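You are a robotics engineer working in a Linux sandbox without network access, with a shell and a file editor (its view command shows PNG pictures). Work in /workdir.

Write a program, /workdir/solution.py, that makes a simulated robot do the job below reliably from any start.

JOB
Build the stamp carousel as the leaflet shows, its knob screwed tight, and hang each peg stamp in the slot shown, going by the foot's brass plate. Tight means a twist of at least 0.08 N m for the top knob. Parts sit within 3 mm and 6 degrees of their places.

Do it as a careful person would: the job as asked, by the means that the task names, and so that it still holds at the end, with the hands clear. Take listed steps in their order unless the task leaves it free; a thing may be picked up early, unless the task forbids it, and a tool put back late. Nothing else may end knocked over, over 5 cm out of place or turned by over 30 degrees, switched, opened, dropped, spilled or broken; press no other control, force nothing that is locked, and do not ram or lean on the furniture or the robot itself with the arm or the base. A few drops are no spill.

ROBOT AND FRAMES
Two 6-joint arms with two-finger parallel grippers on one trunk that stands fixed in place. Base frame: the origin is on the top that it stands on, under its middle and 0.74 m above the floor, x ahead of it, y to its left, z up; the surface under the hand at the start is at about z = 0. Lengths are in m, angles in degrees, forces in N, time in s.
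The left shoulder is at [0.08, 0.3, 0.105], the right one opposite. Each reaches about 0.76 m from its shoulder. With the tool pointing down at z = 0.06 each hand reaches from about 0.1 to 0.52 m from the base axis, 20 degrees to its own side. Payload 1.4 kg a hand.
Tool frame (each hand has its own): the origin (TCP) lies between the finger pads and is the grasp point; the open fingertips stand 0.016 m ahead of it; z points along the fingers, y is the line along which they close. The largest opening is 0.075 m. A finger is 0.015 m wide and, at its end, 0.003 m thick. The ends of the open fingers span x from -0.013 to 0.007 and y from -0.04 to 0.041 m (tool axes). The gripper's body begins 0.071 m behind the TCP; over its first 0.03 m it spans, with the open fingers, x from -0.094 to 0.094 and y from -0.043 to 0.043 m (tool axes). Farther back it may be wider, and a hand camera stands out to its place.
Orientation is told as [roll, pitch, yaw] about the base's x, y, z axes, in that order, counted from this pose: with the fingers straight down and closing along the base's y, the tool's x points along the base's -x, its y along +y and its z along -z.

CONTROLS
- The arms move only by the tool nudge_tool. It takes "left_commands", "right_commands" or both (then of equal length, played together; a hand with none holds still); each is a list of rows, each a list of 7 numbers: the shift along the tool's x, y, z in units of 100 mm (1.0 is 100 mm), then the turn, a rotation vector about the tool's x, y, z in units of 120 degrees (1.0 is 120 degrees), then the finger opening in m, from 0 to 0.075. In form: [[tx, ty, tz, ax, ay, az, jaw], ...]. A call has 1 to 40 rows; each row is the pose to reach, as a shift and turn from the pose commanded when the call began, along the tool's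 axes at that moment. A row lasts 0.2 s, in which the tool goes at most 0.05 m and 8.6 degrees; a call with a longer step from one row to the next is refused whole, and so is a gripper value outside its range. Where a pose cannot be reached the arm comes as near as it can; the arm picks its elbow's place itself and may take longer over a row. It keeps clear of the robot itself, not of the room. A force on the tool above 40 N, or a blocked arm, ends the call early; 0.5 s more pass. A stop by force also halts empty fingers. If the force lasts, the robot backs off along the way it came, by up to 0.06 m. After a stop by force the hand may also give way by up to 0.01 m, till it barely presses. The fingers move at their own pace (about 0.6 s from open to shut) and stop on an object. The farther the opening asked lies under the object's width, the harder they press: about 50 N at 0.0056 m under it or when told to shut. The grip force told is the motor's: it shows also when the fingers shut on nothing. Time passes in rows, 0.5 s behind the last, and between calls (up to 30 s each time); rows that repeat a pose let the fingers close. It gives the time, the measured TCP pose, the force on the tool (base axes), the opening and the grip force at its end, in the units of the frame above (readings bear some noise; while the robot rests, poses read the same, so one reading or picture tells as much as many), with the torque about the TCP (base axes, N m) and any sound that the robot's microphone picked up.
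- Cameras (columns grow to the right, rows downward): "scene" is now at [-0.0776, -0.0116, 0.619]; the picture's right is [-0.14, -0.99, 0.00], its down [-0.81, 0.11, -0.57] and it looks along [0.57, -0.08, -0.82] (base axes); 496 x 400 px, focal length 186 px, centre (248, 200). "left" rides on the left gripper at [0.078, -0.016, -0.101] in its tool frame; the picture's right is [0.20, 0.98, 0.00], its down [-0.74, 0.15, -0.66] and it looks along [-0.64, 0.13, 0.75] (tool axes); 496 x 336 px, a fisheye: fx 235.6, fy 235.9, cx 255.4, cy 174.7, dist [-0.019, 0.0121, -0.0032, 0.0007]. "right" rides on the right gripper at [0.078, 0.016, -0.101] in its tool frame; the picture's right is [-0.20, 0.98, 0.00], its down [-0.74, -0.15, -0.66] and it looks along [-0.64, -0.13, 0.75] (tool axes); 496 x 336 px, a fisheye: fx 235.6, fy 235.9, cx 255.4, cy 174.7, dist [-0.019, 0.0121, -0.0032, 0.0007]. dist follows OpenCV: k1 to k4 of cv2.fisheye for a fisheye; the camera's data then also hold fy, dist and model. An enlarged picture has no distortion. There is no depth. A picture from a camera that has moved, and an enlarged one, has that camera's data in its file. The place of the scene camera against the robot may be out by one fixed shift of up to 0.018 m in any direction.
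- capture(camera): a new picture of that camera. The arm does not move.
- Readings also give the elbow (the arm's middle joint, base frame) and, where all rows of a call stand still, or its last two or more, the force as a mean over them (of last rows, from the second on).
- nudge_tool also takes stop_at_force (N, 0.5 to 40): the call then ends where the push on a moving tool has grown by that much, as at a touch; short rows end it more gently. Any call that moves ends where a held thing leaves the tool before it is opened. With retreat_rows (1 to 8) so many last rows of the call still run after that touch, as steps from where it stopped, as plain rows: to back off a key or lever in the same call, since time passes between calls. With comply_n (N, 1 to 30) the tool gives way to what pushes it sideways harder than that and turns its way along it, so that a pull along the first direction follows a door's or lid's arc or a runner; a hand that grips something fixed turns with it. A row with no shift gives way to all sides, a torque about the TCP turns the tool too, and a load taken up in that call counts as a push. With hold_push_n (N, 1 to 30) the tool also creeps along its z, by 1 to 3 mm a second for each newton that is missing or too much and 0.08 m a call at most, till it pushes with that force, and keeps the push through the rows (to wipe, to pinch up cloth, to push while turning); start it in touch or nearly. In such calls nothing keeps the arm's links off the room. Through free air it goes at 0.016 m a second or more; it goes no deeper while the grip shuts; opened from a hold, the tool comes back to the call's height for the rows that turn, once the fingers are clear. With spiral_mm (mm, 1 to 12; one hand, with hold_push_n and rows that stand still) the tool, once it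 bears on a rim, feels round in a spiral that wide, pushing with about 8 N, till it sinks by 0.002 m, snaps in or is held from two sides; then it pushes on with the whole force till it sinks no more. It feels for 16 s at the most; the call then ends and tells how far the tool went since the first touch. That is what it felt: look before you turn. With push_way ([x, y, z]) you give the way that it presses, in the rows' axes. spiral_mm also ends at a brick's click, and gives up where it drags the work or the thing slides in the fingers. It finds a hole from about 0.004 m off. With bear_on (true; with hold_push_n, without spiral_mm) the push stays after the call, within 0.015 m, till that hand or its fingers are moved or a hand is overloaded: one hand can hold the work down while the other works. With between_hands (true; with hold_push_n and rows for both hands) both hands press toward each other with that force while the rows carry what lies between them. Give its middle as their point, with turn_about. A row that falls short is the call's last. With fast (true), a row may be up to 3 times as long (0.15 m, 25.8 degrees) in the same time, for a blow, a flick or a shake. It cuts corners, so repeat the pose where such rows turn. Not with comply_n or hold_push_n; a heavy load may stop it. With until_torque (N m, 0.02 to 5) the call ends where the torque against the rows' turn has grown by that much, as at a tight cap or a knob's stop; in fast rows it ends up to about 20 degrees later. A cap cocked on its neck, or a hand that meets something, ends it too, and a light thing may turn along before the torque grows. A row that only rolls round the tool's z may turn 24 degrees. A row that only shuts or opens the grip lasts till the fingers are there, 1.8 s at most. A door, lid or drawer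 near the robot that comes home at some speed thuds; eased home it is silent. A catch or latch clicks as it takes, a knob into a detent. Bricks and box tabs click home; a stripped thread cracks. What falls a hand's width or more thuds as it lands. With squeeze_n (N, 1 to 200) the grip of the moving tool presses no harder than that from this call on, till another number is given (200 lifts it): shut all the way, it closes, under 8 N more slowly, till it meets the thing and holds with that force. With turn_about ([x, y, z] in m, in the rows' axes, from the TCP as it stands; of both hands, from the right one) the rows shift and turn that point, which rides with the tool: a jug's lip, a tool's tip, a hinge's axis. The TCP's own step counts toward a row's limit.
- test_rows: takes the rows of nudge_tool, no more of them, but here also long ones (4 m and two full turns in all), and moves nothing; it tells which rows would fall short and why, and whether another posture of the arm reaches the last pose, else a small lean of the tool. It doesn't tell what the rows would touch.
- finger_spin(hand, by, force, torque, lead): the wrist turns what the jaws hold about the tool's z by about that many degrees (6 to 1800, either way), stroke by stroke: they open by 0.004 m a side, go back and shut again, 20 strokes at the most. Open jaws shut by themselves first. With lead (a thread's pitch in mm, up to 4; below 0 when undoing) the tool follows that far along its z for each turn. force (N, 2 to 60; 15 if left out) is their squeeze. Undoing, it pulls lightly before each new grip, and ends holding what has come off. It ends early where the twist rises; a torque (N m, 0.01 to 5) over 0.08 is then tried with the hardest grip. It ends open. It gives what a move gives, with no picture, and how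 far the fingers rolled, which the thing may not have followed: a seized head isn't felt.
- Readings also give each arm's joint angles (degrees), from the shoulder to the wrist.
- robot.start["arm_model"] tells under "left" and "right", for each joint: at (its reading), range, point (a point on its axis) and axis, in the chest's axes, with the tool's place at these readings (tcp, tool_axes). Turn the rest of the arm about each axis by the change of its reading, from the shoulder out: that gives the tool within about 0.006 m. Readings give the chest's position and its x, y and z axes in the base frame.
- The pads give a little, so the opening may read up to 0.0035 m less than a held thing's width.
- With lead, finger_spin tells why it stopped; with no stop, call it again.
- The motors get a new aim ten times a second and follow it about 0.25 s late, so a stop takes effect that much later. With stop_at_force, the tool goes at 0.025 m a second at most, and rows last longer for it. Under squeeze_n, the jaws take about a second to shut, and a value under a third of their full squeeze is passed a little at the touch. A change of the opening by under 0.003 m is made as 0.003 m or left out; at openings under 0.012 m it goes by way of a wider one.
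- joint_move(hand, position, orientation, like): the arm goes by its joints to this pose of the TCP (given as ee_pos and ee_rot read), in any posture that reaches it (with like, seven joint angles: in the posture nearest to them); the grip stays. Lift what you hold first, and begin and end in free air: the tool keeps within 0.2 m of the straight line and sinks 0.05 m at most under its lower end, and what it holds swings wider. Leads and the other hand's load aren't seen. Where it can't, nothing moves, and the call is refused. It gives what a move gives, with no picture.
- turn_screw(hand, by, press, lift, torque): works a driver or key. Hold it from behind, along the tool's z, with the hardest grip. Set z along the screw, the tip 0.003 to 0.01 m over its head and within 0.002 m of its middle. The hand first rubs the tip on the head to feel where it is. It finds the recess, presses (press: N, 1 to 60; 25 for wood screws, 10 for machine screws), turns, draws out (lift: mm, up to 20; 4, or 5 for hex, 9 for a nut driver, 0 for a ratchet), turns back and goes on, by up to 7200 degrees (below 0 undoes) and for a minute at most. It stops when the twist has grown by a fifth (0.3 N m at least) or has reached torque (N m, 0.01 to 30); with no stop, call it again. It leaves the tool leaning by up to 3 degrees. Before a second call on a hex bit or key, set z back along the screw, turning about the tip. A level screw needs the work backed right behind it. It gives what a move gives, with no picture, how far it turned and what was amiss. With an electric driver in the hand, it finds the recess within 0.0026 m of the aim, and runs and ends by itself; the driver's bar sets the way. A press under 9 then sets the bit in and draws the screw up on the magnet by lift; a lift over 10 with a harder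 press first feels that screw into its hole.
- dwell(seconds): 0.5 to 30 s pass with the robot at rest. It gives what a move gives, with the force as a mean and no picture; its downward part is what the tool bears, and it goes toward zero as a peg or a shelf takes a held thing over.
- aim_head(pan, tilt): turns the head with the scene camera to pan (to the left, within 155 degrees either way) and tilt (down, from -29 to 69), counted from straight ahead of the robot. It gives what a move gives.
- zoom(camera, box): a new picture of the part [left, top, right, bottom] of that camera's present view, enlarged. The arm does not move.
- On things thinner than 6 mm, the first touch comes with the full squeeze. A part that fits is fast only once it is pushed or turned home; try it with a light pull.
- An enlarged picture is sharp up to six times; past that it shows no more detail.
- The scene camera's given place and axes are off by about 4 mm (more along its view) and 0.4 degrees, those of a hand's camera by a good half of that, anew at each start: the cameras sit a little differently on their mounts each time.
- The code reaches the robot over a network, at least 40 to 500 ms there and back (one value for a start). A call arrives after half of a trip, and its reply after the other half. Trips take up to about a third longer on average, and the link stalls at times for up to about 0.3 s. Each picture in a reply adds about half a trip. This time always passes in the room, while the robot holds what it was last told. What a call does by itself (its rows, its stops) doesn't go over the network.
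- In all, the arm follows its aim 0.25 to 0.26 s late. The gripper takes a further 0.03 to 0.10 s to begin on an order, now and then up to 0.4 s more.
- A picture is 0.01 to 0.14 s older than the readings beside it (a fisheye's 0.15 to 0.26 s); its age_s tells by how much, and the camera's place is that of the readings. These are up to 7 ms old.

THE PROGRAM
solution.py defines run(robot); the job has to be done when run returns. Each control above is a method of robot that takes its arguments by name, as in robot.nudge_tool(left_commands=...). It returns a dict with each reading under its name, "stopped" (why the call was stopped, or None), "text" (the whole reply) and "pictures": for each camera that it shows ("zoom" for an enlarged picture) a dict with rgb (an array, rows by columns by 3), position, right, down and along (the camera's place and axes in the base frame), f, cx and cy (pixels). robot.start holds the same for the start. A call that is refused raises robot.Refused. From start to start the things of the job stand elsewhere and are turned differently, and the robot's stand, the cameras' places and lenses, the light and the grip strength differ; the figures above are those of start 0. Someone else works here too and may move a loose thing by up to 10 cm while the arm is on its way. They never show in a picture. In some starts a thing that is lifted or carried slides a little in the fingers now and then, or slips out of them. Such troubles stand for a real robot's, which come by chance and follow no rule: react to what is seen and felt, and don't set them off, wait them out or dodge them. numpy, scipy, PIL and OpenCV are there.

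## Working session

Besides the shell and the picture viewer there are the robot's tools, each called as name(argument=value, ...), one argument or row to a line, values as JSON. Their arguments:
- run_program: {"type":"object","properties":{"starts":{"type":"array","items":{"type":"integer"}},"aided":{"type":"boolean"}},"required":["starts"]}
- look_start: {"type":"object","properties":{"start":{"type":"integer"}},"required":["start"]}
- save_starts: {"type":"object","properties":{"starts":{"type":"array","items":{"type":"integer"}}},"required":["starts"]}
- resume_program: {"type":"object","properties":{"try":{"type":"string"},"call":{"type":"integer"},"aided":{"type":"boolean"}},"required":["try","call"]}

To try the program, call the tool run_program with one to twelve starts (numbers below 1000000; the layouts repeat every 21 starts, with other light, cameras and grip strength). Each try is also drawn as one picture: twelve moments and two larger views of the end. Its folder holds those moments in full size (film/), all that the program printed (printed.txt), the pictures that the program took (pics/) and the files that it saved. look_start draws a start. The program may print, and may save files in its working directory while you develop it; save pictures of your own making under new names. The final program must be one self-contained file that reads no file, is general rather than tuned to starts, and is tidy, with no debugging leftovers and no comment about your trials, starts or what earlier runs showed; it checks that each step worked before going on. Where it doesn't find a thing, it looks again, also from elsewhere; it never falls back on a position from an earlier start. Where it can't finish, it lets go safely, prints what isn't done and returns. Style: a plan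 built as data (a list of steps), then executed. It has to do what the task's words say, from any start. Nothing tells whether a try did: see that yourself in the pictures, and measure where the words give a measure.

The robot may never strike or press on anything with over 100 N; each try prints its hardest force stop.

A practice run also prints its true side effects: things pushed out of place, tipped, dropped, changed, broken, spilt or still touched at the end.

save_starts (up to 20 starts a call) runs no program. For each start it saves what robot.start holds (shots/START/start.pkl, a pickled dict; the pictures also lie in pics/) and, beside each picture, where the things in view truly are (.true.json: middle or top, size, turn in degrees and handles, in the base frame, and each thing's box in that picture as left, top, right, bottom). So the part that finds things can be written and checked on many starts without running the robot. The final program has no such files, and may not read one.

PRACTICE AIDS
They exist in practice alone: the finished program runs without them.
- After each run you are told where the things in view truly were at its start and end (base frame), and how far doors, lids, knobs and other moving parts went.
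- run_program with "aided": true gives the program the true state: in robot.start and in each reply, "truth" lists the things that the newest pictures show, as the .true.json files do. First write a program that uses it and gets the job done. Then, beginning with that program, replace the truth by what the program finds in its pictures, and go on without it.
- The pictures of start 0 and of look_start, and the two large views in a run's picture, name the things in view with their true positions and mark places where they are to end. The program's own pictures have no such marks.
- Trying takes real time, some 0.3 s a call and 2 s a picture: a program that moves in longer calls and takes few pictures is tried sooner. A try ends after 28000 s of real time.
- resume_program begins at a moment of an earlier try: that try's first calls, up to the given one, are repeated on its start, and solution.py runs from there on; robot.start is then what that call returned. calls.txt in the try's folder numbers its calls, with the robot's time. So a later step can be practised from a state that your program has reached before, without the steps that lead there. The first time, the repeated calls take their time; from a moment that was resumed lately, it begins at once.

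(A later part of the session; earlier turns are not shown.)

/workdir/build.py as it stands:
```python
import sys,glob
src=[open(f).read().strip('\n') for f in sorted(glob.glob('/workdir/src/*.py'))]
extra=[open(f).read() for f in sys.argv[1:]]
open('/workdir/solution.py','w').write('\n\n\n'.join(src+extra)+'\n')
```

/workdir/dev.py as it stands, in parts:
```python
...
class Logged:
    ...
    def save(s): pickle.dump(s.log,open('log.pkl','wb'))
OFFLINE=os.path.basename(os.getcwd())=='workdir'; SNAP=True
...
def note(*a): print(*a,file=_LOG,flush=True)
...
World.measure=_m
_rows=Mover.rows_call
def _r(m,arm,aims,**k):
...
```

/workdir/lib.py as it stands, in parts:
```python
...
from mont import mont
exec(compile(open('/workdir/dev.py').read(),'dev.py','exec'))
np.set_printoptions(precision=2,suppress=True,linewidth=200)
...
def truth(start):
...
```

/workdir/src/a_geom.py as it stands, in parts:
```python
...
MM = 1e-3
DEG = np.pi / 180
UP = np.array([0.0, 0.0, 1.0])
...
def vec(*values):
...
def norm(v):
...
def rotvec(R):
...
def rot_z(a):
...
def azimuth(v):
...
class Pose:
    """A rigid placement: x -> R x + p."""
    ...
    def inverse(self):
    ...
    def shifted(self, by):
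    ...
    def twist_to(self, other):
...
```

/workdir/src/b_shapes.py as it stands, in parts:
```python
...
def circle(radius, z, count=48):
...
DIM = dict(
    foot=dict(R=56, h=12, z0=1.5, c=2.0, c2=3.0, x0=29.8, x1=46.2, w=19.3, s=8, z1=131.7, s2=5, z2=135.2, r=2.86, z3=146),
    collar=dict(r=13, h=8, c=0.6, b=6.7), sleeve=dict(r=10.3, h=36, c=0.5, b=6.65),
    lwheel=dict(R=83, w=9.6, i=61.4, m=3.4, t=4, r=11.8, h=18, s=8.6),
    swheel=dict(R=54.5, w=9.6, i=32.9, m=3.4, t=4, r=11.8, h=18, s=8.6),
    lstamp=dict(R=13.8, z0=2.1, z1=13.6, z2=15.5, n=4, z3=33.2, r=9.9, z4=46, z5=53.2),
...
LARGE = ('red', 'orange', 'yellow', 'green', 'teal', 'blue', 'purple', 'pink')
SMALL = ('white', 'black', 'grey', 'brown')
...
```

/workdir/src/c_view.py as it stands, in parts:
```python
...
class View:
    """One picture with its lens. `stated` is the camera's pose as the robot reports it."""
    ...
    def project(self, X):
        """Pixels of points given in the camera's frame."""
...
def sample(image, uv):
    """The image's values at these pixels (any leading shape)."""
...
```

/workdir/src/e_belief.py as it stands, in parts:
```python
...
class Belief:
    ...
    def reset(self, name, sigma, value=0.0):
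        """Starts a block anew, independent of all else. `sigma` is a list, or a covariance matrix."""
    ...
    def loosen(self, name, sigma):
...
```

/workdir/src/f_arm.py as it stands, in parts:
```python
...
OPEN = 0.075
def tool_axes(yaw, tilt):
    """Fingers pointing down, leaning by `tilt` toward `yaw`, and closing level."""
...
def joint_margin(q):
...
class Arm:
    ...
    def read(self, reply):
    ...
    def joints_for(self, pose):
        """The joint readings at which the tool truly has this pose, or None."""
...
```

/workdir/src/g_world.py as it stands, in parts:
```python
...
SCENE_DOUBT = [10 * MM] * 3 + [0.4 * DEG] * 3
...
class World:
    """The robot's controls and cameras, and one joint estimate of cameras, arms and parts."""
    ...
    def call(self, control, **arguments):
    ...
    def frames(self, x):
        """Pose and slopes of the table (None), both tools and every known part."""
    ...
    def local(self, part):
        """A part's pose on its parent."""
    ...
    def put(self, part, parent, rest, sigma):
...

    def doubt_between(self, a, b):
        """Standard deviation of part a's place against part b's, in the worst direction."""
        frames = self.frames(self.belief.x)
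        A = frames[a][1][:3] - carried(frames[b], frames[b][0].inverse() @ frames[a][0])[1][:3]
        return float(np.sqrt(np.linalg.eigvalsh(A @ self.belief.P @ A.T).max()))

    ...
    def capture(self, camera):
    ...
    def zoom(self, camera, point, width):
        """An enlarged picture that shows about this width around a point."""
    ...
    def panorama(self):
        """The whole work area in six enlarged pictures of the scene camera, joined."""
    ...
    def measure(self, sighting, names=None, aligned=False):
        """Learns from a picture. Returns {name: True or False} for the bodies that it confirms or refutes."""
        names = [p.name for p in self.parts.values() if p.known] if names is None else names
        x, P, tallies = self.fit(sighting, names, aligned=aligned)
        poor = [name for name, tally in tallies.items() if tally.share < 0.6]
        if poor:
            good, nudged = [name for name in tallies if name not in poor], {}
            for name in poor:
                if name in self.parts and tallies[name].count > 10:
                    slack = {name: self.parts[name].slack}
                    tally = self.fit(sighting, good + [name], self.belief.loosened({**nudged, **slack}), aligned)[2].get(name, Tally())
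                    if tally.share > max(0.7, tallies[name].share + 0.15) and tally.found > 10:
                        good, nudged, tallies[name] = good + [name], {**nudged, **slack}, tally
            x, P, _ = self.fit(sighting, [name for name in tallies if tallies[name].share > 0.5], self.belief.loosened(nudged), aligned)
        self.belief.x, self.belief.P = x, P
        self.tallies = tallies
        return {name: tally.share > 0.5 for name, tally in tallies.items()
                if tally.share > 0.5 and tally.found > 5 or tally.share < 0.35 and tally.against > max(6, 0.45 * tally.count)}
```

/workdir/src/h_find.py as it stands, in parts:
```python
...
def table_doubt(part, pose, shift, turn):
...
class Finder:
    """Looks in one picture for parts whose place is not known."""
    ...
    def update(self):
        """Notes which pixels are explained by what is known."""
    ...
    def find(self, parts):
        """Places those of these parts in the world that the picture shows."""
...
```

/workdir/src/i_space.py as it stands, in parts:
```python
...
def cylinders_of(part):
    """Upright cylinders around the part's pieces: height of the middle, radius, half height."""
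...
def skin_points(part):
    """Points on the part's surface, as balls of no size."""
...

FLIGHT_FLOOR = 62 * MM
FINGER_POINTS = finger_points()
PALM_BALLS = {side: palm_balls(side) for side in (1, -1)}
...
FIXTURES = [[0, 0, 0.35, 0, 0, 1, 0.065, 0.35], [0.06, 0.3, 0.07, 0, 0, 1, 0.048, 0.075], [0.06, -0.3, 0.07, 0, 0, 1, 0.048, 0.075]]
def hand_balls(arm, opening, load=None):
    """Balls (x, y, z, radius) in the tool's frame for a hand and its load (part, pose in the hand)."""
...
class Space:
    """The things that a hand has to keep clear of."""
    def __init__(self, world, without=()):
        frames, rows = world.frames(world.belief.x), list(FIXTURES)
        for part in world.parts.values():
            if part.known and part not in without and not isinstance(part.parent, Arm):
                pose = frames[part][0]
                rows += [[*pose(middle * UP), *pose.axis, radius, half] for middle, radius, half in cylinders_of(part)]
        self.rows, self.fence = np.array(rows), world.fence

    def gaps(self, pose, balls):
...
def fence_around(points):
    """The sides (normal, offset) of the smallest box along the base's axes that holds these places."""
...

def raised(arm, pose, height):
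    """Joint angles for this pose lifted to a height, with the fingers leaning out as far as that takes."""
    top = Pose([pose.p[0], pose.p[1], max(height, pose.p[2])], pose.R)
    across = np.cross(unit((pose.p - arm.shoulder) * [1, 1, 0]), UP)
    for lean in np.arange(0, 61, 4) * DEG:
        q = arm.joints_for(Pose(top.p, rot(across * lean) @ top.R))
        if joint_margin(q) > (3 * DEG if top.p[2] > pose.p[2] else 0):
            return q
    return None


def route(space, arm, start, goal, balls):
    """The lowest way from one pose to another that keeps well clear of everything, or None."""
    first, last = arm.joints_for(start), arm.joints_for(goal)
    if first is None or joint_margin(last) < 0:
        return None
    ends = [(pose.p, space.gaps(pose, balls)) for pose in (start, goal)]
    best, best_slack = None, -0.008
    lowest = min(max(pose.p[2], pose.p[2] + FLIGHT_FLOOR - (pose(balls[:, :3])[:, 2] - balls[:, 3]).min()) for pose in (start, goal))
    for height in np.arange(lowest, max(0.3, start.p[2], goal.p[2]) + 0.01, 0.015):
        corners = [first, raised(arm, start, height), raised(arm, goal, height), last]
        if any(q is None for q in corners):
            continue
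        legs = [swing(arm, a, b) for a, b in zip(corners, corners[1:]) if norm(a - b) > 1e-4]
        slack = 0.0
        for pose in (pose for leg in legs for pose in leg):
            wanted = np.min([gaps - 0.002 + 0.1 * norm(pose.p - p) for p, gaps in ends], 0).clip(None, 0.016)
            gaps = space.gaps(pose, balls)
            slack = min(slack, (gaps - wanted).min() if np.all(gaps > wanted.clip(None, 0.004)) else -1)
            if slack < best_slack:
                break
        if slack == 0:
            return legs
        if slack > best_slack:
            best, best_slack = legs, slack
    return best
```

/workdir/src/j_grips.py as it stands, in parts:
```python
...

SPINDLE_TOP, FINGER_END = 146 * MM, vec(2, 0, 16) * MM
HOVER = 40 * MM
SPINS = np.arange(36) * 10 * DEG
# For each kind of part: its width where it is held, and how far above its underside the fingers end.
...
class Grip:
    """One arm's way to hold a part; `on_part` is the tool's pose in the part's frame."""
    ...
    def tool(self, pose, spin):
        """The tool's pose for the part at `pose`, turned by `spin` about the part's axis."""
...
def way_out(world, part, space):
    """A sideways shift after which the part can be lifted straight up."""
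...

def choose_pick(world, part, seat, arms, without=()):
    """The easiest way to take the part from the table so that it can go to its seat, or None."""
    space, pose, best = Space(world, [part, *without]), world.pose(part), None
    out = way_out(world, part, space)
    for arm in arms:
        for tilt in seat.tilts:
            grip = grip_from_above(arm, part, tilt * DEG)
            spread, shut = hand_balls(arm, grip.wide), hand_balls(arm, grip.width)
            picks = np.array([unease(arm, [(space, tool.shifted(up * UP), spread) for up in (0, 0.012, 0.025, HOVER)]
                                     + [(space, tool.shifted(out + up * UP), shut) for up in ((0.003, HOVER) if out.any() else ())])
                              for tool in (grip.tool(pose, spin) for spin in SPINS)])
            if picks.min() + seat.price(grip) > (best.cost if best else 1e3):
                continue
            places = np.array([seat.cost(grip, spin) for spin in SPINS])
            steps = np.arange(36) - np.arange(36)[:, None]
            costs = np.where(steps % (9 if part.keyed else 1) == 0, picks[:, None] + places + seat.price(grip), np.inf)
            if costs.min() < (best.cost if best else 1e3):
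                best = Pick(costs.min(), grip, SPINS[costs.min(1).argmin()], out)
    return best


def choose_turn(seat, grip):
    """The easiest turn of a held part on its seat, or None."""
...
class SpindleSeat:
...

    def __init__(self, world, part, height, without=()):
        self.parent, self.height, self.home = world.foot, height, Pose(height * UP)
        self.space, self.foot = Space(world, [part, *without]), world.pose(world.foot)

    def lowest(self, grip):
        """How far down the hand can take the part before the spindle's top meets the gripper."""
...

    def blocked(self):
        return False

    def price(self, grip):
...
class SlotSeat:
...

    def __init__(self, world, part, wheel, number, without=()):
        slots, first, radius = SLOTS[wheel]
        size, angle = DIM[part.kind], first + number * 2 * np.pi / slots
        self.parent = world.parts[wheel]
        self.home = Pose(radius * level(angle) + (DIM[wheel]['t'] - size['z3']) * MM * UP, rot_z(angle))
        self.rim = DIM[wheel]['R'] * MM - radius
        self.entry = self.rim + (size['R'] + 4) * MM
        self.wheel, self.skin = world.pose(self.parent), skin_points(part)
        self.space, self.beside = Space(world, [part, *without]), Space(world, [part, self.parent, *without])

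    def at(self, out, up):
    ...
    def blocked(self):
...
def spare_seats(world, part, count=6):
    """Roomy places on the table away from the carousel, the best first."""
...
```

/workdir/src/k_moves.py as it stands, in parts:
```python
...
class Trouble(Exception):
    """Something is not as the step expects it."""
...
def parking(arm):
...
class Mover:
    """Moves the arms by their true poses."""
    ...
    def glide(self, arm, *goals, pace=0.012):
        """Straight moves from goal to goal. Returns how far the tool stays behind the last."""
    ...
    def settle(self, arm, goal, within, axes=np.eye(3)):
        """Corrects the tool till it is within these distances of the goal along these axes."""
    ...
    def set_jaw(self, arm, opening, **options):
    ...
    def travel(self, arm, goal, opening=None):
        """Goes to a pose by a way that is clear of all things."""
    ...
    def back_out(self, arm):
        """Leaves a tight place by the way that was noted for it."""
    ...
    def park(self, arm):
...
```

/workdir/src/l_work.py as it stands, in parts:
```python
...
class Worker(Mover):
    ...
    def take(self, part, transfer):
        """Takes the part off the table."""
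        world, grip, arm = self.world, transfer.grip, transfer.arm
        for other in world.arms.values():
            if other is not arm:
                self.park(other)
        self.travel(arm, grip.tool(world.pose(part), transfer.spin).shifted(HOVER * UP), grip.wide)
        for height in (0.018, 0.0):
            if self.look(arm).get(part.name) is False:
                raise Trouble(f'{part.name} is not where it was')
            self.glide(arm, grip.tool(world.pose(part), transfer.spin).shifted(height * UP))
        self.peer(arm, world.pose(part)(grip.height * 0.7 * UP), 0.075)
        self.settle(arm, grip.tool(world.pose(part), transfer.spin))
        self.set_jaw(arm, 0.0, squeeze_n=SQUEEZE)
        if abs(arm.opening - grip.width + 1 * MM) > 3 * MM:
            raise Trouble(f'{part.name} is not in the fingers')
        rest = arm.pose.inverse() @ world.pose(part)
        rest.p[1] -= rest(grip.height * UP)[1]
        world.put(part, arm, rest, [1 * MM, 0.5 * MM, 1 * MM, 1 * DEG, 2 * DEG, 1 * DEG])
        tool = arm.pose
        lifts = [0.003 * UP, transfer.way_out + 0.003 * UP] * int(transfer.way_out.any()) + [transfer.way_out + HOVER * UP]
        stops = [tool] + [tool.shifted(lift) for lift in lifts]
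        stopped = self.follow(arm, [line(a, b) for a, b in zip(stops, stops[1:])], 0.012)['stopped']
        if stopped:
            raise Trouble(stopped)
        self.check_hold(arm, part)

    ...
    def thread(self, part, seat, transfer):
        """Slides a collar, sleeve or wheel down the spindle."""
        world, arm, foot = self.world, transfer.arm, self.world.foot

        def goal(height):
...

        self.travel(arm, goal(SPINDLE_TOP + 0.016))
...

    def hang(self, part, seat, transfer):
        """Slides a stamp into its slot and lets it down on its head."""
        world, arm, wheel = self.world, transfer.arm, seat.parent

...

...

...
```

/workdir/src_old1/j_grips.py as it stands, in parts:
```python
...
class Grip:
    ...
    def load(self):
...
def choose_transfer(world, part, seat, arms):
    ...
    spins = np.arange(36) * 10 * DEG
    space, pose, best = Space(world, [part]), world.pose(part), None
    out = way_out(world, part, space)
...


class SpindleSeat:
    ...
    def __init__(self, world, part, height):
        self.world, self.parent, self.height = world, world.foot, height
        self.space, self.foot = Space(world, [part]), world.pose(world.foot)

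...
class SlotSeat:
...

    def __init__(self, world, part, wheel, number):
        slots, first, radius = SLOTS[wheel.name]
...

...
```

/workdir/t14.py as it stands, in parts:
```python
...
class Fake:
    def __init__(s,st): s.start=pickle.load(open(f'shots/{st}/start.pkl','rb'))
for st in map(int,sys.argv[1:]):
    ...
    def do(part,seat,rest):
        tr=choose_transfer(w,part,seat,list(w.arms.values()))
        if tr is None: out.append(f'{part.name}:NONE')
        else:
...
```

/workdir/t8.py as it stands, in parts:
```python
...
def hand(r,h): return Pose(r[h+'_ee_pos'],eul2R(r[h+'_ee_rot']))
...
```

```bash
cd /workdir && python3 - <<'EOF'
p='src/i_space.py'; s=open(p).read()
s=s.replace("""        frames, rows = world.frames(world.belief.x), list(FIXTURES)
        for part in world.parts.values():
            if part.known and part not in without and not isinstance(part.parent, Arm):
                pose = frames[part][0]
                rows += [[*pose(middle * UP), *pose.axis, radius, half] for middle, radius, half in cylinders_of(part)]
        self.rows, self.fence = np.array(rows), world.fence
""","""        frames, rows, self.owners = world.frames(world.belief.x), list(FIXTURES), [None] * (1 + len(FIXTURES))
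        for part in world.parts.values():
            if part.known and part not in without and not part.held:
                pose = frames[part][0]
                rows += [[*pose(middle * UP), *pose.axis, radius, half] for middle, radius, half in cylinders_of(part)]
                self.owners += [part] * len(cylinders_of(part))
        self.rows, self.fence = np.array(rows), world.fence
        self.floor = FLIGHT_FLOOR if world.foot.known else SPINDLE_TOP + 0.025
""")
s=s.replace("pose.p[2] + FLIGHT_FLOOR - ","pose.p[2] + space.floor - ")
s=s.replace("FLIGHT_FLOOR = 62 * MM\n","FLIGHT_FLOOR, SPINDLE_TOP = 62 * MM, DIM['foot']['z3'] * MM\n")
s=s.replace("max(0.3, start.p[2], goal.p[2]) + 0.01, 0.015)","max(0.3, lowest, start.p[2], goal.p[2]) + 0.01, 0.015)")
open(p,'w').write(s)

p='src/j_grips.py'; s=open(p).read()
s=s.replace("""SPINDLE_TOP, FINGER_END = 146 * MM, vec(2, 0, 16) * MM
HOVER = 40 * MM
""","""FINGER_END, HOVER = vec(2, 0, 16) * MM, 40 * MM
""")
s=s.replace("def choose_pick(world, part, seat, arms, without=()):","def choose_pick(world, part, seat, arms):").replace("Space(world, [part, *without]), world.pose(part), None","Space(world, [part]), world.pose(part), None")
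s=s.replace("height, without=()):","height):").replace("number, without=()):","number):")
s=s.replace("Space(world, [part, *without]), world.pose(world.foot)","Space(world, [part]), world.pose(world.foot)")
s=s.replace("""        self.wheel, self.skin = world.pose(self.parent), skin_points(part)
        self.space, self.beside = Space(world, [part, *without]), Space(world, [part, self.parent, *without])
""","""        self.wheel, self.skin, self.space = world.pose(self.parent), skin_points(part), Space(world, [part])
""")
s=s.replace("""    def blocked(self):
        return False
""","""    def blockers(self):
        return []
""")
s=s.replace("""    def blocked(self):
        return min(self.beside.gaps(self.wheel @ self.at(self.entry * share, 5 * MM), self.skin).min() for share in (0, 0.5, 1)) < 4 * MM
""","""    def blockers(self):
        \"\"\"The loose parts that stand in the stamp's way into the slot.\"\"\"
        gaps = np.min([self.space.gaps(self.wheel @ self.at(self.entry * share, 5 * MM), self.skin) for share in (0, 0.5, 1)], 0)
        return [owner for owner, gap in zip(self.space.owners, gaps) if gap < 4 * MM and owner and owner.loose and owner.name != 'foot']
""")
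open(p,'w').write(s)

p='src/g_world.py'; s=open(p).read()
s=s.replace("""    def doubt_between(""","""    def forget(self, part):
        part.parent, part.rest = None, None

    def unknown(self):
        return [part for part in self.parts.values() if part.rest is None]

    def doubt_between(""")
s=s.replace("""        names = [p.name for p in self.parts.values() if p.known] if names is None else names
""","""        names = names or [part.name for part in self.parts.values() if part.known]
""")
open(p,'w').write(s)
EOF
rm src/l_work.py
cat > src/l_look.py <<'EOF'
# ---------------------------------------------------------------- looking

# Places from which the left hand's camera overlooks the table: x, y, z, yaw, tilt. The right hand's are mirrored.
LOOKOUTS = ((0.24, 0.22, 0.19, -45, 18), (0.39, 0.18, 0.19, -80, 29), (0.36, 0.09, 0.21, 10, 26), (0.23, 0.02, 0.19, -10, 22), (0.21, 0.12, 0.14, -85, 18))


class Looker(Mover):
    """Keeps track of where the parts are."""

    def __init__(self, world):
        super().__init__(world)
        self.steady = set()

    def review(self, sighting):
        """Learns from a picture and seeks the loose parts that have left their places. Returns those."""
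        world = self.world
        seen = world.measure(sighting)
        built = [seen.get(part.name) for part in world.parts.values() if part.mounted or part is world.foot]
        seen['foot'] = any(built) or False not in built
        gone = {part: world.pose(part).p for part in world.parts.values() if part.loose and seen.get(part.name) is False and part not in self.steady}
        for part in gone:
            world.forget(part)
        if gone:
            Finder(world, sighting).find(world.unknown())
        return [part for part, place in gone.items() if not part.known or norm(world.pose(part).p - place) > 4 * MM]

    def look(self, arm):
        """A look round before the hand goes in among the parts."""
        moved = self.review(self.world.capture(arm.name))
        if moved:
            raise Trouble(' and '.join(part.name for part in moved) + ' not found in its place')

    def peer(self, arm, part, point, width=0.085):
        """A close look at a point. Tells whether it shows the part where it is thought to be."""
        return bool(self.world.measure(self.world.zoom(arm.name, point, width)).get(part.name))

    def lookouts(self, arm):
        """Takes the hand from lookout to lookout, and gives its camera's picture at each."""
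        for x, y, z, yaw, tilt in LOOKOUTS:
            pose = Pose([x, y * arm.side, z], tool_axes(yaw * arm.side * DEG, tilt * DEG))
            if Space(self.world).gaps(pose, hand_balls(arm, OPEN)).min() > 15 * MM and joint_margin(arm.joints_for(pose)) > DEG:
                self.travel(arm, pose, OPEN)
                yield self.world.capture(arm.name)

    def seek(self, sighting):
        if self.world.unknown():
            Finder(self.world, sighting).find(self.world.unknown())

    def get_ready(self):
        """Finds the parts, and learns where the cameras and hands truly are."""
        world = self.world
        world.call('aim_head', pan=0, tilt=55)
        for arm in self.arms:
            self.glide(arm, Pose(arm.pose.p + 0.08 * UP, tool_axes(0, 30 * DEG)), parking(arm), pace=0.03)
        world.capture('scene')
        self.seek(world.panorama())
        for part in world.parts.values():
            if part.known:
                world.put(part, None, world.pose(part), table_doubt(part, part.rest, 2.5 * MM, 1.5 * DEG))
        world.belief.reset('scene', SCENE_DOUBT, world.belief.x[world.belief.at['scene']])
        for arm in self.arms:
            for sighting in self.lookouts(arm):
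                world.measure(sighting, ['rim 1', 'rim -1'])
                world.measure(sighting)
                self.seek(sighting)
            self.park(arm)
        self.survey()
        world.fence = fence_around([world.pose(part).p[:2] for part in world.parts.values() if part.known])

    def survey(self):
        """Looks over the table from the head, and from the hands as long as a part is missing."""
        for arm in self.arms:
            self.park(arm)
        sighting = self.world.panorama()
        self.review(sighting)
        self.seek(sighting)
        for arm in self.arms:
            if self.world.unknown() and not self.load(arm):
                for sighting in self.lookouts(arm):
                    self.world.measure(sighting)
                    self.seek(sighting)
                    if not self.world.unknown():
                        break
                self.park(arm)

    def square_hole(self, arm, wheel):
        """Looks which way the wheel's square hole is turned; eight slots leave that open by 45 degrees."""
        world, top = self.world, DIM[wheel.name]['h'] * MM
        sighting = world.zoom(arm.name, world.pose(wheel)(top * UP), 0.05)
        world.measure(sighting)
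        camera = world.camera(arm.name, sighting.view, world.belief.x)[0]
        ring = np.array([circle(radius * MM, top, 64) for radius in (4.7, 5.0, 5.3)])
        light = sample(sighting.image, sighting.view.project((camera.inverse() @ world.pose(wheel))(ring))).mean((0, 2))
        if light @ np.cos(4 * np.arange(64) * 2 * np.pi / 64) < 0:
            wheel.rest = wheel.rest @ Pose(R=rot_z(np.pi / 4))
EOF
cat > src/m_work.py <<'EOF'
# ---------------------------------------------------------------- handling the parts

SQUEEZE = 25
SLOT_LIFT = 6.5 * MM


class Worker(Looker):
    """Takes and fits the parts."""

    def hover(self, part, grip, spin, height):
        """Brings the open hand over a part and looks at it."""
        for other in self.arms:
            if other is not grip.arm:
                self.park(other)
        self.travel(grip.arm, grip.tool(self.world.pose(part), spin).shifted(height * UP), grip.wide)
        self.look(grip.arm)

    def grasp(self, part, grip, spin):
        """Closes the fingers on a part where it rests."""
        world, arm, height = self.world, grip.arm, max(HOVER, FLIGHT_FLOOR - grip.height)

        def goal(up):
            return grip.tool(world.pose(part), spin).shifted(up * UP)

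        self.hover(part, grip, spin, height)
        arm.way_back = [goal(height)]
        self.glide(arm, goal(height - 0.006), goal(0.016))
        if not self.peer(arm, part, world.pose(part)(grip.height * 0.7 * UP), 0.075):
            world.forget(part)
            raise Trouble(f'{part.name} is not under the hand')
        self.glide(arm, goal(0), pace=0.008)
        self.settle(arm, goal(0), 1.2 * MM)
        self.set_jaw(arm, 0.0, squeeze_n=SQUEEZE)
        if abs(arm.opening - grip.width + 1 * MM) > 3 * MM:
            self.set_jaw(arm, grip.wide)
            world.forget(part)
            raise Trouble(f'{part.name} is not in the fingers')
        rest = arm.pose.inverse() @ world.pose(part)
        rest.p[1] -= rest(grip.height * UP)[1]
        world.put(part, arm, rest, [1.2 * MM, 0.5 * MM, 1.2 * MM, 1 * DEG, 2 * DEG, 1 * DEG])

    def take(self, part, pick):
        """Takes a part off the table."""
        arm = pick.arm
        self.grasp(part, pick.grip, pick.spin)
        lifts = [0.003 * UP, pick.way_out + 0.003 * UP] * int(pick.way_out.any()) + [pick.way_out + HOVER * UP]
        self.glide(arm, *[arm.pose.shifted(lift) for lift in lifts])

    def check_hold(self, arm, part, point):
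        """Measures how the part sits in the fingers, and with it what lies round the point."""
        world = self.world
        for loosening in (1, 5):
            world.belief.loosen(part.name, loosening * vec(0.8 * MM, 0.1 * MM, 0.8 * MM, 0.3 * DEG, 2 * DEG, 0.3 * DEG))
            if part.keyed or loosening > 1:
                world.measure(world.capture(arm.name))
            if self.peer(arm, part, point):
                return
        raise Trouble(f'{part.name} is not seen in the fingers')

    def goal(self, part, parent, place, turn):
        """The tool's pose that brings the held part to a place on the parent."""
        return self.world.pose(parent) @ place @ Pose(R=rot_z(turn)) @ self.world.local(part).inverse()

    def let_go(self, part, grip, seat, rest, sigma, rise=HOVER):
        """Opens the fingers, leaving the part at `rest` on its seat, and lifts the hand."""
        arm = grip.arm
        self.set_jaw(arm, grip.ajar)
        self.world.put(part, seat.parent, rest, sigma)
        arm.way_back = [arm.pose.shifted(rise * UP)]
        self.back_out(arm)

    def put_down(self, part, seat, grip, turn):
        """Stands a part on the table."""
        world, arm = self.world, grip.arm

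        def goal(up):
            return self.goal(part, None, seat.home.shifted(up * UP), turn)

        self.travel(arm, goal(FLIGHT_FLOOR))
        self.look(arm)
        self.check_hold(arm, part, world.pose(part)(grip.height * 0.5 * UP))
        arm.way_back = [goal(FLIGHT_FLOOR)]
        self.glide(arm, goal(0.01))
        self.glide(arm, goal(-0.0015), pace=0.004)
        rest = Pose(world.pose(part).p * [1, 1, 0], rot_z(azimuth(world.pose(part).R[:, 0])))
        self.let_go(part, grip, seat, rest, table_doubt(part, rest, 2 * MM, 2 * DEG), max(HOVER, FLIGHT_FLOOR - grip.height))
        self.look(arm)

    def thread(self, part, seat, grip, turn):
        """Slides a collar, sleeve or wheel down the spindle."""
        world, arm, foot = self.world, grip.arm, self.world.foot

        def goal(height):
            return self.goal(part, foot, Pose(height * UP), turn)

        def check(height):
            self.check_hold(arm, part, world.pose(foot)((height + 0.004) * UP))

        self.travel(arm, goal(SPINDLE_TOP + 0.016))
        self.look(arm)
        check(SPINDLE_TOP)
        self.glide(arm, goal(SPINDLE_TOP + 0.005))
        stages = np.maximum(SPINDLE_TOP + vec(5, -7, -22) * MM, seat.lowest(grip))
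        for start, end in zip(stages, stages[1:]):
            for _ in range(4):
                world.belief.loosen('foot', table_doubt(foot, Pose(), 0.2 * MM, 0.2 * DEG))
                check(start)
                arm.way_back = [goal(SPINDLE_TOP + 0.016)]
                self.settle(arm, goal(start), vec(0.6, 0.6, 2) * MM)
                if self.glide(arm, goal(end), pace=0.004) < 3 * MM:
                    break
                self.glide(arm, goal(start))
            else:
                raise Trouble(f'{part.name} does not go onto the spindle')
        if self.glide(arm, goal(seat.lowest(grip)), pace=0.008) > 4 * MM and seat.lowest(grip) < end - 4 * MM:
            raise Trouble(f'{part.name} sticks on the spindle')
        world.belief.loosen('foot', table_doubt(foot, Pose(), 0.7 * MM, 0.5 * DEG))
        sigma = [0.5 * MM, 0.5 * MM, 1 * MM, 0.5 * DEG, 0.5 * DEG, 3 * DEG * part.keyed]
        self.let_go(part, grip, seat, seat.home, sigma, max(0.02, SPINDLE_TOP + 0.03 - arm.pose.p[2]))
        world.measure(world.capture(arm.name))
        if not self.peer(arm, part, world.pose(part)(part.shape[0].centre)) or abs(world.local(part).p[2] - seat.height) > 3 * MM:
            raise Trouble(f'{part.name} is not seen on its seat')

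    def hang(self, part, seat, grip, turn):
        """Slides a stamp into its slot and lets it down on its head."""
        world, arm = self.world, grip.arm

        def goal(out, up=SLOT_LIFT):
            return self.goal(part, seat.parent, seat.at(out, up), turn)

        mouth = seat.rim + 3 * MM
        self.travel(arm, goal(seat.entry, HOVER))
        self.look(arm)
        self.check_slot(arm, part, seat)
        arm.way_back = [goal(seat.entry, HOVER)]
        self.glide(arm, goal(seat.entry, HOVER - 0.006), goal(seat.entry), goal(mouth))
        for _ in range(4):
            arm.way_back = [goal(seat.entry), goal(seat.entry, HOVER)]
            self.check_slot(arm, part, seat)
            self.settle(arm, goal(mouth), vec(2, 0.55, 2.5) * MM, seat.axes)
            if self.glide(arm, goal(seat.rim - 8 * MM), pace=0.004) < 3 * MM:
                return self.lodge(part, seat, grip, turn)
            self.glide(arm, goal(mouth))
        raise Trouble(f'{part.name} does not go into its slot')

    def check_slot(self, arm, part, seat):
        self.world.belief.loosen(seat.parent.name, [0.1 * MM, 0.1 * MM, 0, 0.2 * DEG, 0.2 * DEG, 0.3 * DEG])
        self.check_hold(arm, part, self.world.pose(part)(0.025 * UP))

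    def lodge(self, part, seat, grip, turn):
        """Takes a stamp from within its slot to the slot's end, and leaves it hanging there."""
        world, arm = self.world, grip.arm

        def goal(up):
            return self.goal(part, seat.parent, seat.at(-0.2 * MM, up), turn)

        self.glide(arm, goal(4.5 * MM), pace=0.004)
        self.check_slot(arm, part, seat)
        self.settle(arm, goal(3 * MM), vec(0.8, 0.9, 2.5) * MM, seat.axes)
        self.glide(arm, goal(0.3 * MM), pace=0.003)
        world.belief.loosen('foot', table_doubt(world.foot, Pose(), 0.3 * MM, 0.3 * DEG))
        world.belief.loosen(seat.parent.name, [0.2 * MM, 0.2 * MM, 0, 0.8 * DEG, 0.8 * DEG, 1 * DEG])
        self.let_go(part, grip, seat, seat.home, [1.2 * MM, 1.2 * MM, 0.3 * MM, 1.5 * DEG, 1.5 * DEG, 0])
        if not self.peer(arm, part, world.pose(part)(0.035 * UP)):
            raise Trouble(f'{part.name} is not seen in its slot')
EOF
cat > src/n_plan.py <<'EOF'
# ---------------------------------------------------------------- the plan

class Job:
    """Any one of these parts is to go to a seat, by one of the worker's skills."""

    def __init__(self, name, choices, skill, seat, *place):
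        self.name, self.choices, self.skill, self.seat_kind, self.place = name, choices, skill, seat, place
        self.part = None

    def seat(self, world, part):
        return self.seat_kind(world, part, *self.place)

    @property
    def done(self):
        return self.part is not None and self.part.mounted


def make_plan():
    """The leaflet's steps in their order. The jobs within one step may go in any order."""
    collars, sleeves = ('collar1', 'collar2'), ('sleeve1', 'sleeve2')
    return [
        [Job('the lower collar', collars, Worker.thread, SpindleSeat, 12 * MM)],
        [Job('the lower sleeve', sleeves, Worker.thread, SpindleSeat, 20 * MM)],
        [Job('the large wheel', ['lwheel'], Worker.thread, SpindleSeat, 56 * MM)],
        [Job(f'the large {colour} stamp', [colour], Worker.hang, SlotSeat, 'lwheel', slot) for slot, colour in enumerate(LARGE)],
        [Job('the upper sleeve', sleeves, Worker.thread, SpindleSeat, 74 * MM)],
        [Job('the small wheel', ['swheel'], Worker.thread, SpindleSeat, 110 * MM)],
        [Job(f'the small {colour} stamp', [colour], Worker.hang, SlotSeat, 'swheel', slot) for slot, colour in enumerate(SMALL)],
        [Job('the upper collar', collars, Worker.thread, SpindleSeat, 128 * MM)],
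    ]


class Builder(Worker):
    """Carries out the plan."""
    ATTEMPTS = 6

    def part_for(self, job):
        """The job's part: the one in a hand, else the one on the table that is nearest to the foot."""
        parts = [part for part in map(self.world.parts.get, job.choices) if part.known and not part.mounted]
        if not parts or not self.world.foot.known:
            raise Trouble('a part is not found')
        return min(parts, key=lambda part: (not part.held, self.from_foot(part)))

    def from_foot(self, part):
        return norm(self.world.pose(part).p - self.world.pose(self.world.foot).p)

    def next_job(self, jobs):
        """The job whose part is nearest to the foot, of those whose seat is free."""
        def rank(job):
            try:
                part = self.part_for(job)
            except Trouble:
                return 2, 0
            return bool(job.seat(self.world, part).blockers()), self.from_foot(part)
        return min(jobs, key=rank)

    def grip_on(self, part):
        return Grip(part.parent, part, self.world.local(part).inverse())

    def set_aside(self, part):
        """Moves a part, or puts a held one down, to a roomy place."""
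        for seat in spare_seats(self.world, part):
            if not part.held:
                pick = choose_pick(self.world, part, seat, self.arms)
                if not pick:
                    continue
                self.take(part, pick)
            turn = choose_turn(seat, self.grip_on(part))
            if turn is not None:
                return self.put_down(part, seat, self.grip_on(part), turn)
        raise Trouble(f'there is no way to set {part.name} aside')

    def fetch(self, job, part):
        """Makes room for the job's part and takes it."""
        world = self.world
        while job.seat(world, part).blockers():
            self.set_aside(job.seat(world, part).blockers()[0])
        pick = choose_pick(world, part, job.seat(world, part), self.arms)
        if pick and part.name == 'lwheel':
            self.hover(part, pick.grip, pick.spin, 2 * HOVER)
            self.square_hole(pick.arm, part)
            pick = choose_pick(world, part, job.seat(world, part), self.arms)
        if not pick:
            self.set_aside(part)
            raise Trouble(f'{part.name} was hard to reach')
        self.take(part, pick)

    def attempt(self, job):
        part = self.part_for(job)
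        for stray in filter(None, map(self.load, self.arms)):
            if stray is not part:
                self.set_aside(stray)
        if not part.held:
            self.fetch(job, part)
        seat, grip = job.seat(self.world, part), self.grip_on(part)
        turn = None if seat.blockers() else choose_turn(seat, grip)
        if turn is None:
            self.set_aside(part)
            raise Trouble(f'{part.name} needs another grip')
        job.part = part
        job.skill(self, part, seat, grip, turn)

    def recover(self):
        for arm in self.arms:
            self.back_out(arm)
        if self.world.unknown():
            self.survey()

    def do(self, job):
        """Works at a job till it is done or the attempts are used up."""
        self.steady = set()
        for attempt in range(self.ATTEMPTS):
            try:
                if attempt:
                    self.recover()
                if job.done:
                    return
                return self.attempt(job)
            except Trouble as trouble:
                print(f'{job.name}: {trouble}')

    def build(self, plan):
        for step in plan:
            waiting = [job for job in step if not job.done]
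            while waiting:
                job = self.next_job(waiting)
                waiting.remove(job)
                self.do(job)
            if not all(job.done for job in step):
                return
EOF
python3 - <<'EOF'
p='/workdir/src/j_grips.py'; s=open(p).read()
s=s.replace("""self.space = world.pose(self.parent), skin_points(part), Space(world, [part])
""","""self.space = world.pose(self.parent), skin_points(part), Space(world, [part])
        self.axes = self.wheel.R @ self.home.R
""")
open(p,'w').write(s)
p='/workdir/dev.py'; s=open(p).read()
a=s.index('_rows=Mover.rows_call'); 
s=s[:a]+'''_play=Mover.play
def _r(m,arm,aims,**k):
    def log(stopped):
        r=[e for e in m.world.robot.log[-2:] if e[0]=='nudge_tool'][-1][2]
        note(f"{m.world.robot.n} move {arm.name} {len(aims)} t={r['clock']} at={arm.pose.p*1e3} miss={arm.reading.twist_to(aims[-1])*_U} w={arm.opening*1e3:.1f} F={r[arm.name+'_wrist_force']} T={r[arm.name+'_torque']}",r['stopped'] or '',r.get('sound') or r.get('sounds') or [l for l in r['text'].split('\\n') if 'sound' in l or 'hear' in l] or '')
    try: r=_play(m,arm,aims,**k)
    except Trouble: log(None); raise
    log(r); return r
Mover.play=_r
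_print=print
def print(*a,**k):
    if 'file' not in k and not OFFLINE: note('PRINT',*a)
    _print(*a,**k)
_take=Worker.take
def _t(k,part,pick):
    note('=====',part.name,pick.arm.name,'tilt %.0f spin %.0f cost %.1f'%(pick.grip.tilt/DEG,pick.spin/DEG,pick.cost),'at',k.world.pose(part).p*1e3,'out',pick.way_out*1e3); return _take(k,part,pick)
Worker.take=_t
_find=Finder.find
def _f(f,parts):
    parts=list(parts); _find(f,parts); note('find',f.sighting.camera,' '.join(f"{p.name}:{f.scores[p.name][-1]:.2f}" for p in parts))
Finder.find=_f
_do=Builder.do
def _d(k,job):
    t=time.time(); c=time.process_time(); n=k.world.robot.n; _do(k,job); w=k.world
    if job.done:
        L=w.local(job.part); home=job.seat(w,job.part).home; d=home.inverse()@L
        W=w.parts['swheel' if w.parts['swheel'].mounted else 'lwheel']
        note('DONE',job.name,'off',d.p*1e3,rotvec(d.R)/DEG,'wheel',rotvec(w.local(W).R)/DEG if W.mounted else '','calls',w.robot.n-n,'real %.0f cpu %.0f'%(time.time()-t,time.process_time()-c))
    else: note('FAILED',job.name)
    checkpoint(k,job.name)
Builder.do=_d
PLAN=make_plan()
def _pp(p): return p.p,p.R
def state_of(w,worker=None):
    return dict(x=w.belief.x.copy(),P=w.belief.P.astype('f8' if worker else 'f4'),white=w.white,fence=w.fence,n=w.robot.n,
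        views={k:dict(v.__dict__,rgb=None,stated=(v.stated.p,v.stated.R)) for k,v in w.full_view.items()},
        parts={k:(p.parent.name if p.parent else None,(p.rest.p,p.rest.R) if p.rest is not None else None) for k,p in w.parts.items()},
        extra={k:{a:b for a,b in p.__dict__.items() if isinstance(b,(bool,int,float,str))} for k,p in w.parts.items()},
        readings={k:(a.reading.p,a.reading.R,a.joints,a.opening) for k,a in w.arms.items()},
        commands={k:(_pp(a.command),a.droop.copy(),[_pp(p) for p in a.way_back]) for k,a in w.arms.items()},
        jobs={j.name:j.part.name for s in PLAN for j in s if j.part},
        arms={k:(a.lag,a.base_angle,a.mount.p,a.mount.R,a.jaw) for k,a in w.arms.items()})
def set_state(w,st,wk=None):
    w.belief.x,w.belief.P,w.white,w.fence=st['x'].copy(),st['P'].astype(float),st['white'],st['fence']
    for k,d in st['views'].items(): v=View.__new__(View); v.__dict__=dict(d,stated=Pose(*d['stated'])); w.full_view[k]=v
    for k,(par,rest) in st['parts'].items():
        p=w.parts[k]; p.parent=w.arms.get(par) or w.parts.get(par); p.rest=rest and Pose(*rest); p.__dict__.update(st.get('extra',{}).get(k,{}))
    for k,(lag,b,p,R,j) in st['arms'].items():
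        a=w.arms[k]; a.lag,a.base_angle,a.mount,a.jaw=lag,b,Pose(p,R),j
        if 'readings' in st: r=st['readings'][k]; a.reading,a.joints,a.opening=Pose(r[0],r[1]),r[2],r[3]
        if 'commands' in st: c=st['commands'][k]; a.command,a.droop,a.way_back=Pose(*c[0]),c[1].copy(),[Pose(*p) for p in c[2]]
    for s in PLAN:
        for j in s: j.part=w.parts.get(st.get('jobs',{}).get(j.name))
def checkpoint(worker,label):
    w=worker.world; w.call('dwell',seconds=0.5)
    pickle.dump(state_of(w,worker),open(f'ck{w.robot.n}.pkl','wb')); note('CHECKPOINT',w.robot.n,label); w.robot.save()
def restore(robot,run,n):
    st=pickle.load(open(f'/workdir/runs/{run}/ck{n}.pkl','rb')); first=robot.start
    robot.start=pickle.load(open(f'/workdir/runs/{run}/start.pkl','rb')); pickle.dump(robot.start,open('start.pkl','wb'))
    open('first.txt','w').write(str(n)); w=World(robot); robot.n=n; wk=Builder(w); set_state(w,st,wk)
    return wk
def begin(robot):
    pickle.dump(dict(robot.start),open('start.pkl','wb')); return Builder(World(robot))
START=int(os.getcwd().split('start')[-1]) if 'start' in os.path.basename(os.getcwd()) else -1
'''
open(p,'w').write(s)
EOF
cat > exp9.py <<'EOF'
def run(robot):
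    robot=Logged(robot)
    try:
        k=begin(robot); k.get_ready(); checkpoint(k,'ready')
        k.build([s for s in PLAN if len(s)==1] if START==1 else PLAN)
        for a in k.arms: k.park(a)
    except Exception: note(traceback.format_exc())
    finally: robot.save()
EOF
cat > t19.py <<'EOF'
exec(open('lib.py').read())
class Fake:
    def __init__(s,st): s.start=pickle.load(open(f'shots/{st}/start.pkl','rb'))
for st in map(int,sys.argv[1:]):
    w=World(Fake(st)); T=truth(st); k=Builder(w)
    for n,p in T.items(): w.put(w.parts[n],None,p if w.parts[n].keyed else Pose(p.p),np.zeros(6))
    w.fence=fence_around([p.p[:2] for p in T.values()]+[(0.3,-0.33)]); out=[]; t0=time.time()
    for step in make_plan():
        waiting=[j for j in step if j.choices[0] in T]
        while waiting:
            job=k.next_job(waiting); waiting.remove(job); part=k.part_for(job); seat=job.seat(w,part)
            for b in set(seat.blockers()):
                s=next(spare_seats(w,b)); p=choose_pick(w,b,s,k.arms); out.append(f'[{b.name}->{s.home.p[:2]} {p and round(p.cost)}]'); w.put(b,None,s.home,np.zeros(6))
            seat=job.seat(w,part); p=choose_pick(w,part,seat,k.arms)
            out.append(f'{part.name}:NONE' if not p else f'{part.name[:4]}:{p.arm.name[0]}{p.grip.tilt/DEG:.0f},c{p.cost:.0f}'+'out'*int(p.way_out.any()))
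            w.put(part,seat.parent,seat.home,np.zeros(6))
    print(st,'%.0fs'%(time.time()-t0),' '.join(out),flush=True)
EOF
(python3 t19.py 0 1 2 3 4 5 6 7 8 9 > o1.txt 2>&1 &) ; python3 t19.py 10 11 12 13 14 15 16 17 18 19; sleep 5; cat o1.txt
```

```text
10 8s coll:l28,c7 slee:l28,c4 lwhe:r34,c1 teal:l22,c8 gree:l22,c9 blue:l22,c8 pink:l22,c8 red:r22,c8 oran:l22,c8 yell:l22,c9 purp:l22,c8 slee:l28,c1 swhe:l28,c1 whit:r22,c8 coll:l28,c2
11 7s coll:l28,c7 slee:l28,c4 lwhe:r34,c1 gree:l22,c9 teal:l22,c8 oran:l22,c8 red:r22,c8 blue:l22,c8 yell:l22,c9 purp:l22,c8 pink:l22,c8 slee:l28,c1 swhe:l28,c1 whit:r22,c8 coll:l34,c3
12 7s coll:l28,c7 slee:l28,c4 lwhe:r34,c1 gree:l22,c9 teal:l22,c8 red:r22,c8 oran:l22,c8 blue:l22,c8 purp:l22,c8 pink:l22,c8 yell:l14,c10 slee:l28,c1 swhe:r28,c1 whit:r30,c9 coll:l28,c3
13 7s coll:l28,c7 slee:l28,c4 lwhe:r34,c1 gree:r30,c10 teal:l22,c9 blue:l22,c8 oran:l22,c9 purp:l22,c8 red:r22,c8 pink:l22,c8 yell:r30,c13 slee:l28,c1 swhe:r28,c1 whit:r22,c8 coll:l28,c3
14 6s coll:l28,c7 slee:l28,c4 lwhe:r34,c1 gree:l30,c11out teal:l22,c8 red:l22,c8 oran:l22,c8 blue:l22,c8 purp:l22,c8 pink:l22,c8 yell:l22,c9 slee:l28,c3 swhe:l28,c1 whit:r22,c8 coll:l28,c2
15 6s coll:l28,c7 slee:l28,c5 lwhe:r34,c1 gree:l30,c10 teal:l22,c8 red:r22,c8 oran:l22,c8 blue:l22,c8 yell:l22,c9 pink:l22,c8 purp:l22,c8 slee:l28,c1 swhe:l28,c1 whit:r22,c8 coll:l28,c3
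16 6s coll:l28,c7 slee:l28,c4 lwhe:r34,c1 blue:l14,c9 teal:l22,c8 gree:l22,c9 red:l22,c8 oran:l22,c8 yell:l22,c9 purp:l22,c8 pink:l22,c8 slee:r28,c4 swhe:r28,c1 whit:r22,c8 coll:l34,c4
17 7s coll:l28,c7 slee:l28,c4 lwhe:r34,c1 blue:l30,c9 gree:l22,c8 teal:l22,c8 red:r22,c8 pink:l22,c8 purp:l22,c8 oran:l22,c8 yell:l14,c19 slee:l28,c2 swhe:r28,c1 whit:r22,c8 coll:l28,c2
18 6s coll:l28,c7 slee:l28,c5 lwhe:r34,c1 gree:l22,c9 blue:l22,c8 teal:l22,c8 red:r22,c8 oran:l22,c8 purp:l22,c8 pink:l22,c8 yell:l30,c9 slee:l28,c1 swhe:l28,c1 whit:r22,c8 coll:l28,c3
19 6s coll:l28,c7 slee:l28,c4 lwhe:r34,c1 gree:l30,c13out teal:l22,c8 red:r22,c8 blue:l22,c8 oran:l22,c8 purp:l22,c8 pink:l22,c8 yell:l14,c24 slee:l28,c1 swhe:r28,c1 whit:r22,c8 coll:l28,c3
0 7s coll:l28,c7 slee:l28,c4 lwhe:r34,c1 gree:l14,c18out teal:l22,c8 blue:l22,c8 red:r22,c8 oran:l22,c8 yell:l22,c9 purp:l22,c8 pink:l22,c8 slee:l28,c1 swhe:r28,c1 whit:r22,c8 coll:l34,c3
1 7s coll:l28,c7 slee:l28,c7 lwhe:r34,c1 gree:l22,c9 red:r22,c8 pink:l22,c8 blue:l22,c8 teal:l22,c8 oran:l22,c8 purp:l22,c8 yell:l22,c9 slee:l28,c1 swhe:l28,c1 whit:r22,c8 coll:l28,c2
2 7s coll:l28,c7 slee:l28,c4 lwhe:r34,c1 gree:l22,c10 red:r22,c8 teal:l22,c8 blue:l22,c8 purp:l22,c8 oran:l22,c8 yell:l22,c10 pink:l22,c8 slee:l28,c1 swhe:l28,c1 whit:r22,c8 coll:l28,c3
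3 6s coll:l28,c6 slee:l28,c5 lwhe:r34,c1 purp:l14,c10out gree:l22,c11 teal:l22,c8 oran:l22,c8 blue:l22,c8 red:r22,c8 pink:l22,c8 yell:l22,c9 slee:l28,c1 swhe:r28,c1 whit:r22,c8 coll:l34,c3
4 7s coll:l28,c7 slee:l28,c4 lwhe:r34,c1 red:r22,c8 teal:l22,c8 gree:l22,c9 oran:l22,c8 blue:l22,c8 purp:l22,c8 yell:l22,c9 pink:l22,c8 slee:r28,c4 swhe:l28,c1 whit:r22,c8 coll:l28,c2
5 7s coll:l28,c7 slee:l28,c7 lwhe:r34,c1 gree:l30,c10 red:r22,c8 teal:l22,c8 purp:l22,c8 oran:l22,c8 blue:l22,c8 yell:l22,c9 pink:l30,c8 slee:l28,c1 swhe:l28,c1 whit:r22,c8 coll:l28,c2
6 6s coll:l28,c7 slee:l28,c4 lwhe:r34,c1 gree:l30,c10 teal:l22,c8 blue:l22,c8 red:l22,c8 oran:l22,c8 purp:l22,c8 pink:l22,c8 yell:l22,c9 slee:l28,c4 swhe:r28,c1 whit:r22,c8 coll:l28,c2
7 7s coll:l28,c7 slee:l28,c4 lwhe:r34,c1 teal:l22,c9 gree:l22,c8 oran:l22,c8 red:r22,c8 blue:l22,c8 yell:l22,c8 purp:l22,c8 pink:l22,c8 slee:l28,c3 swhe:r28,c1 whit:r22,c8 coll:l28,c3
8 6s coll:l28,c7 slee:l28,c4 lwhe:r34,c1 gree:r22,c9 teal:l22,c8 blue:l22,c8 pink:l22,c8 red:l22,c8 oran:l22,c8 yell:r22,c9 purp:l22,c8 slee:l28,c1 swhe:r28,c1 whit:r22,c8 coll:l34,c3
9 6s coll:l28,c7 slee:l28,c5 lwhe:r34,c1 gree:l22,c10 teal:l22,c8 purp:l22,c8 red:r22,c8 blue:l22,c8 pink:l22,c8 oran:l22,c8 yell:l30,c11 slee:l28,c1 swhe:l28,c1 whit:r22,c8 coll:l28,c2
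```

```bash
cd /workdir && python3 build.py dev.py exp9.py
```

```text
(no output)
```

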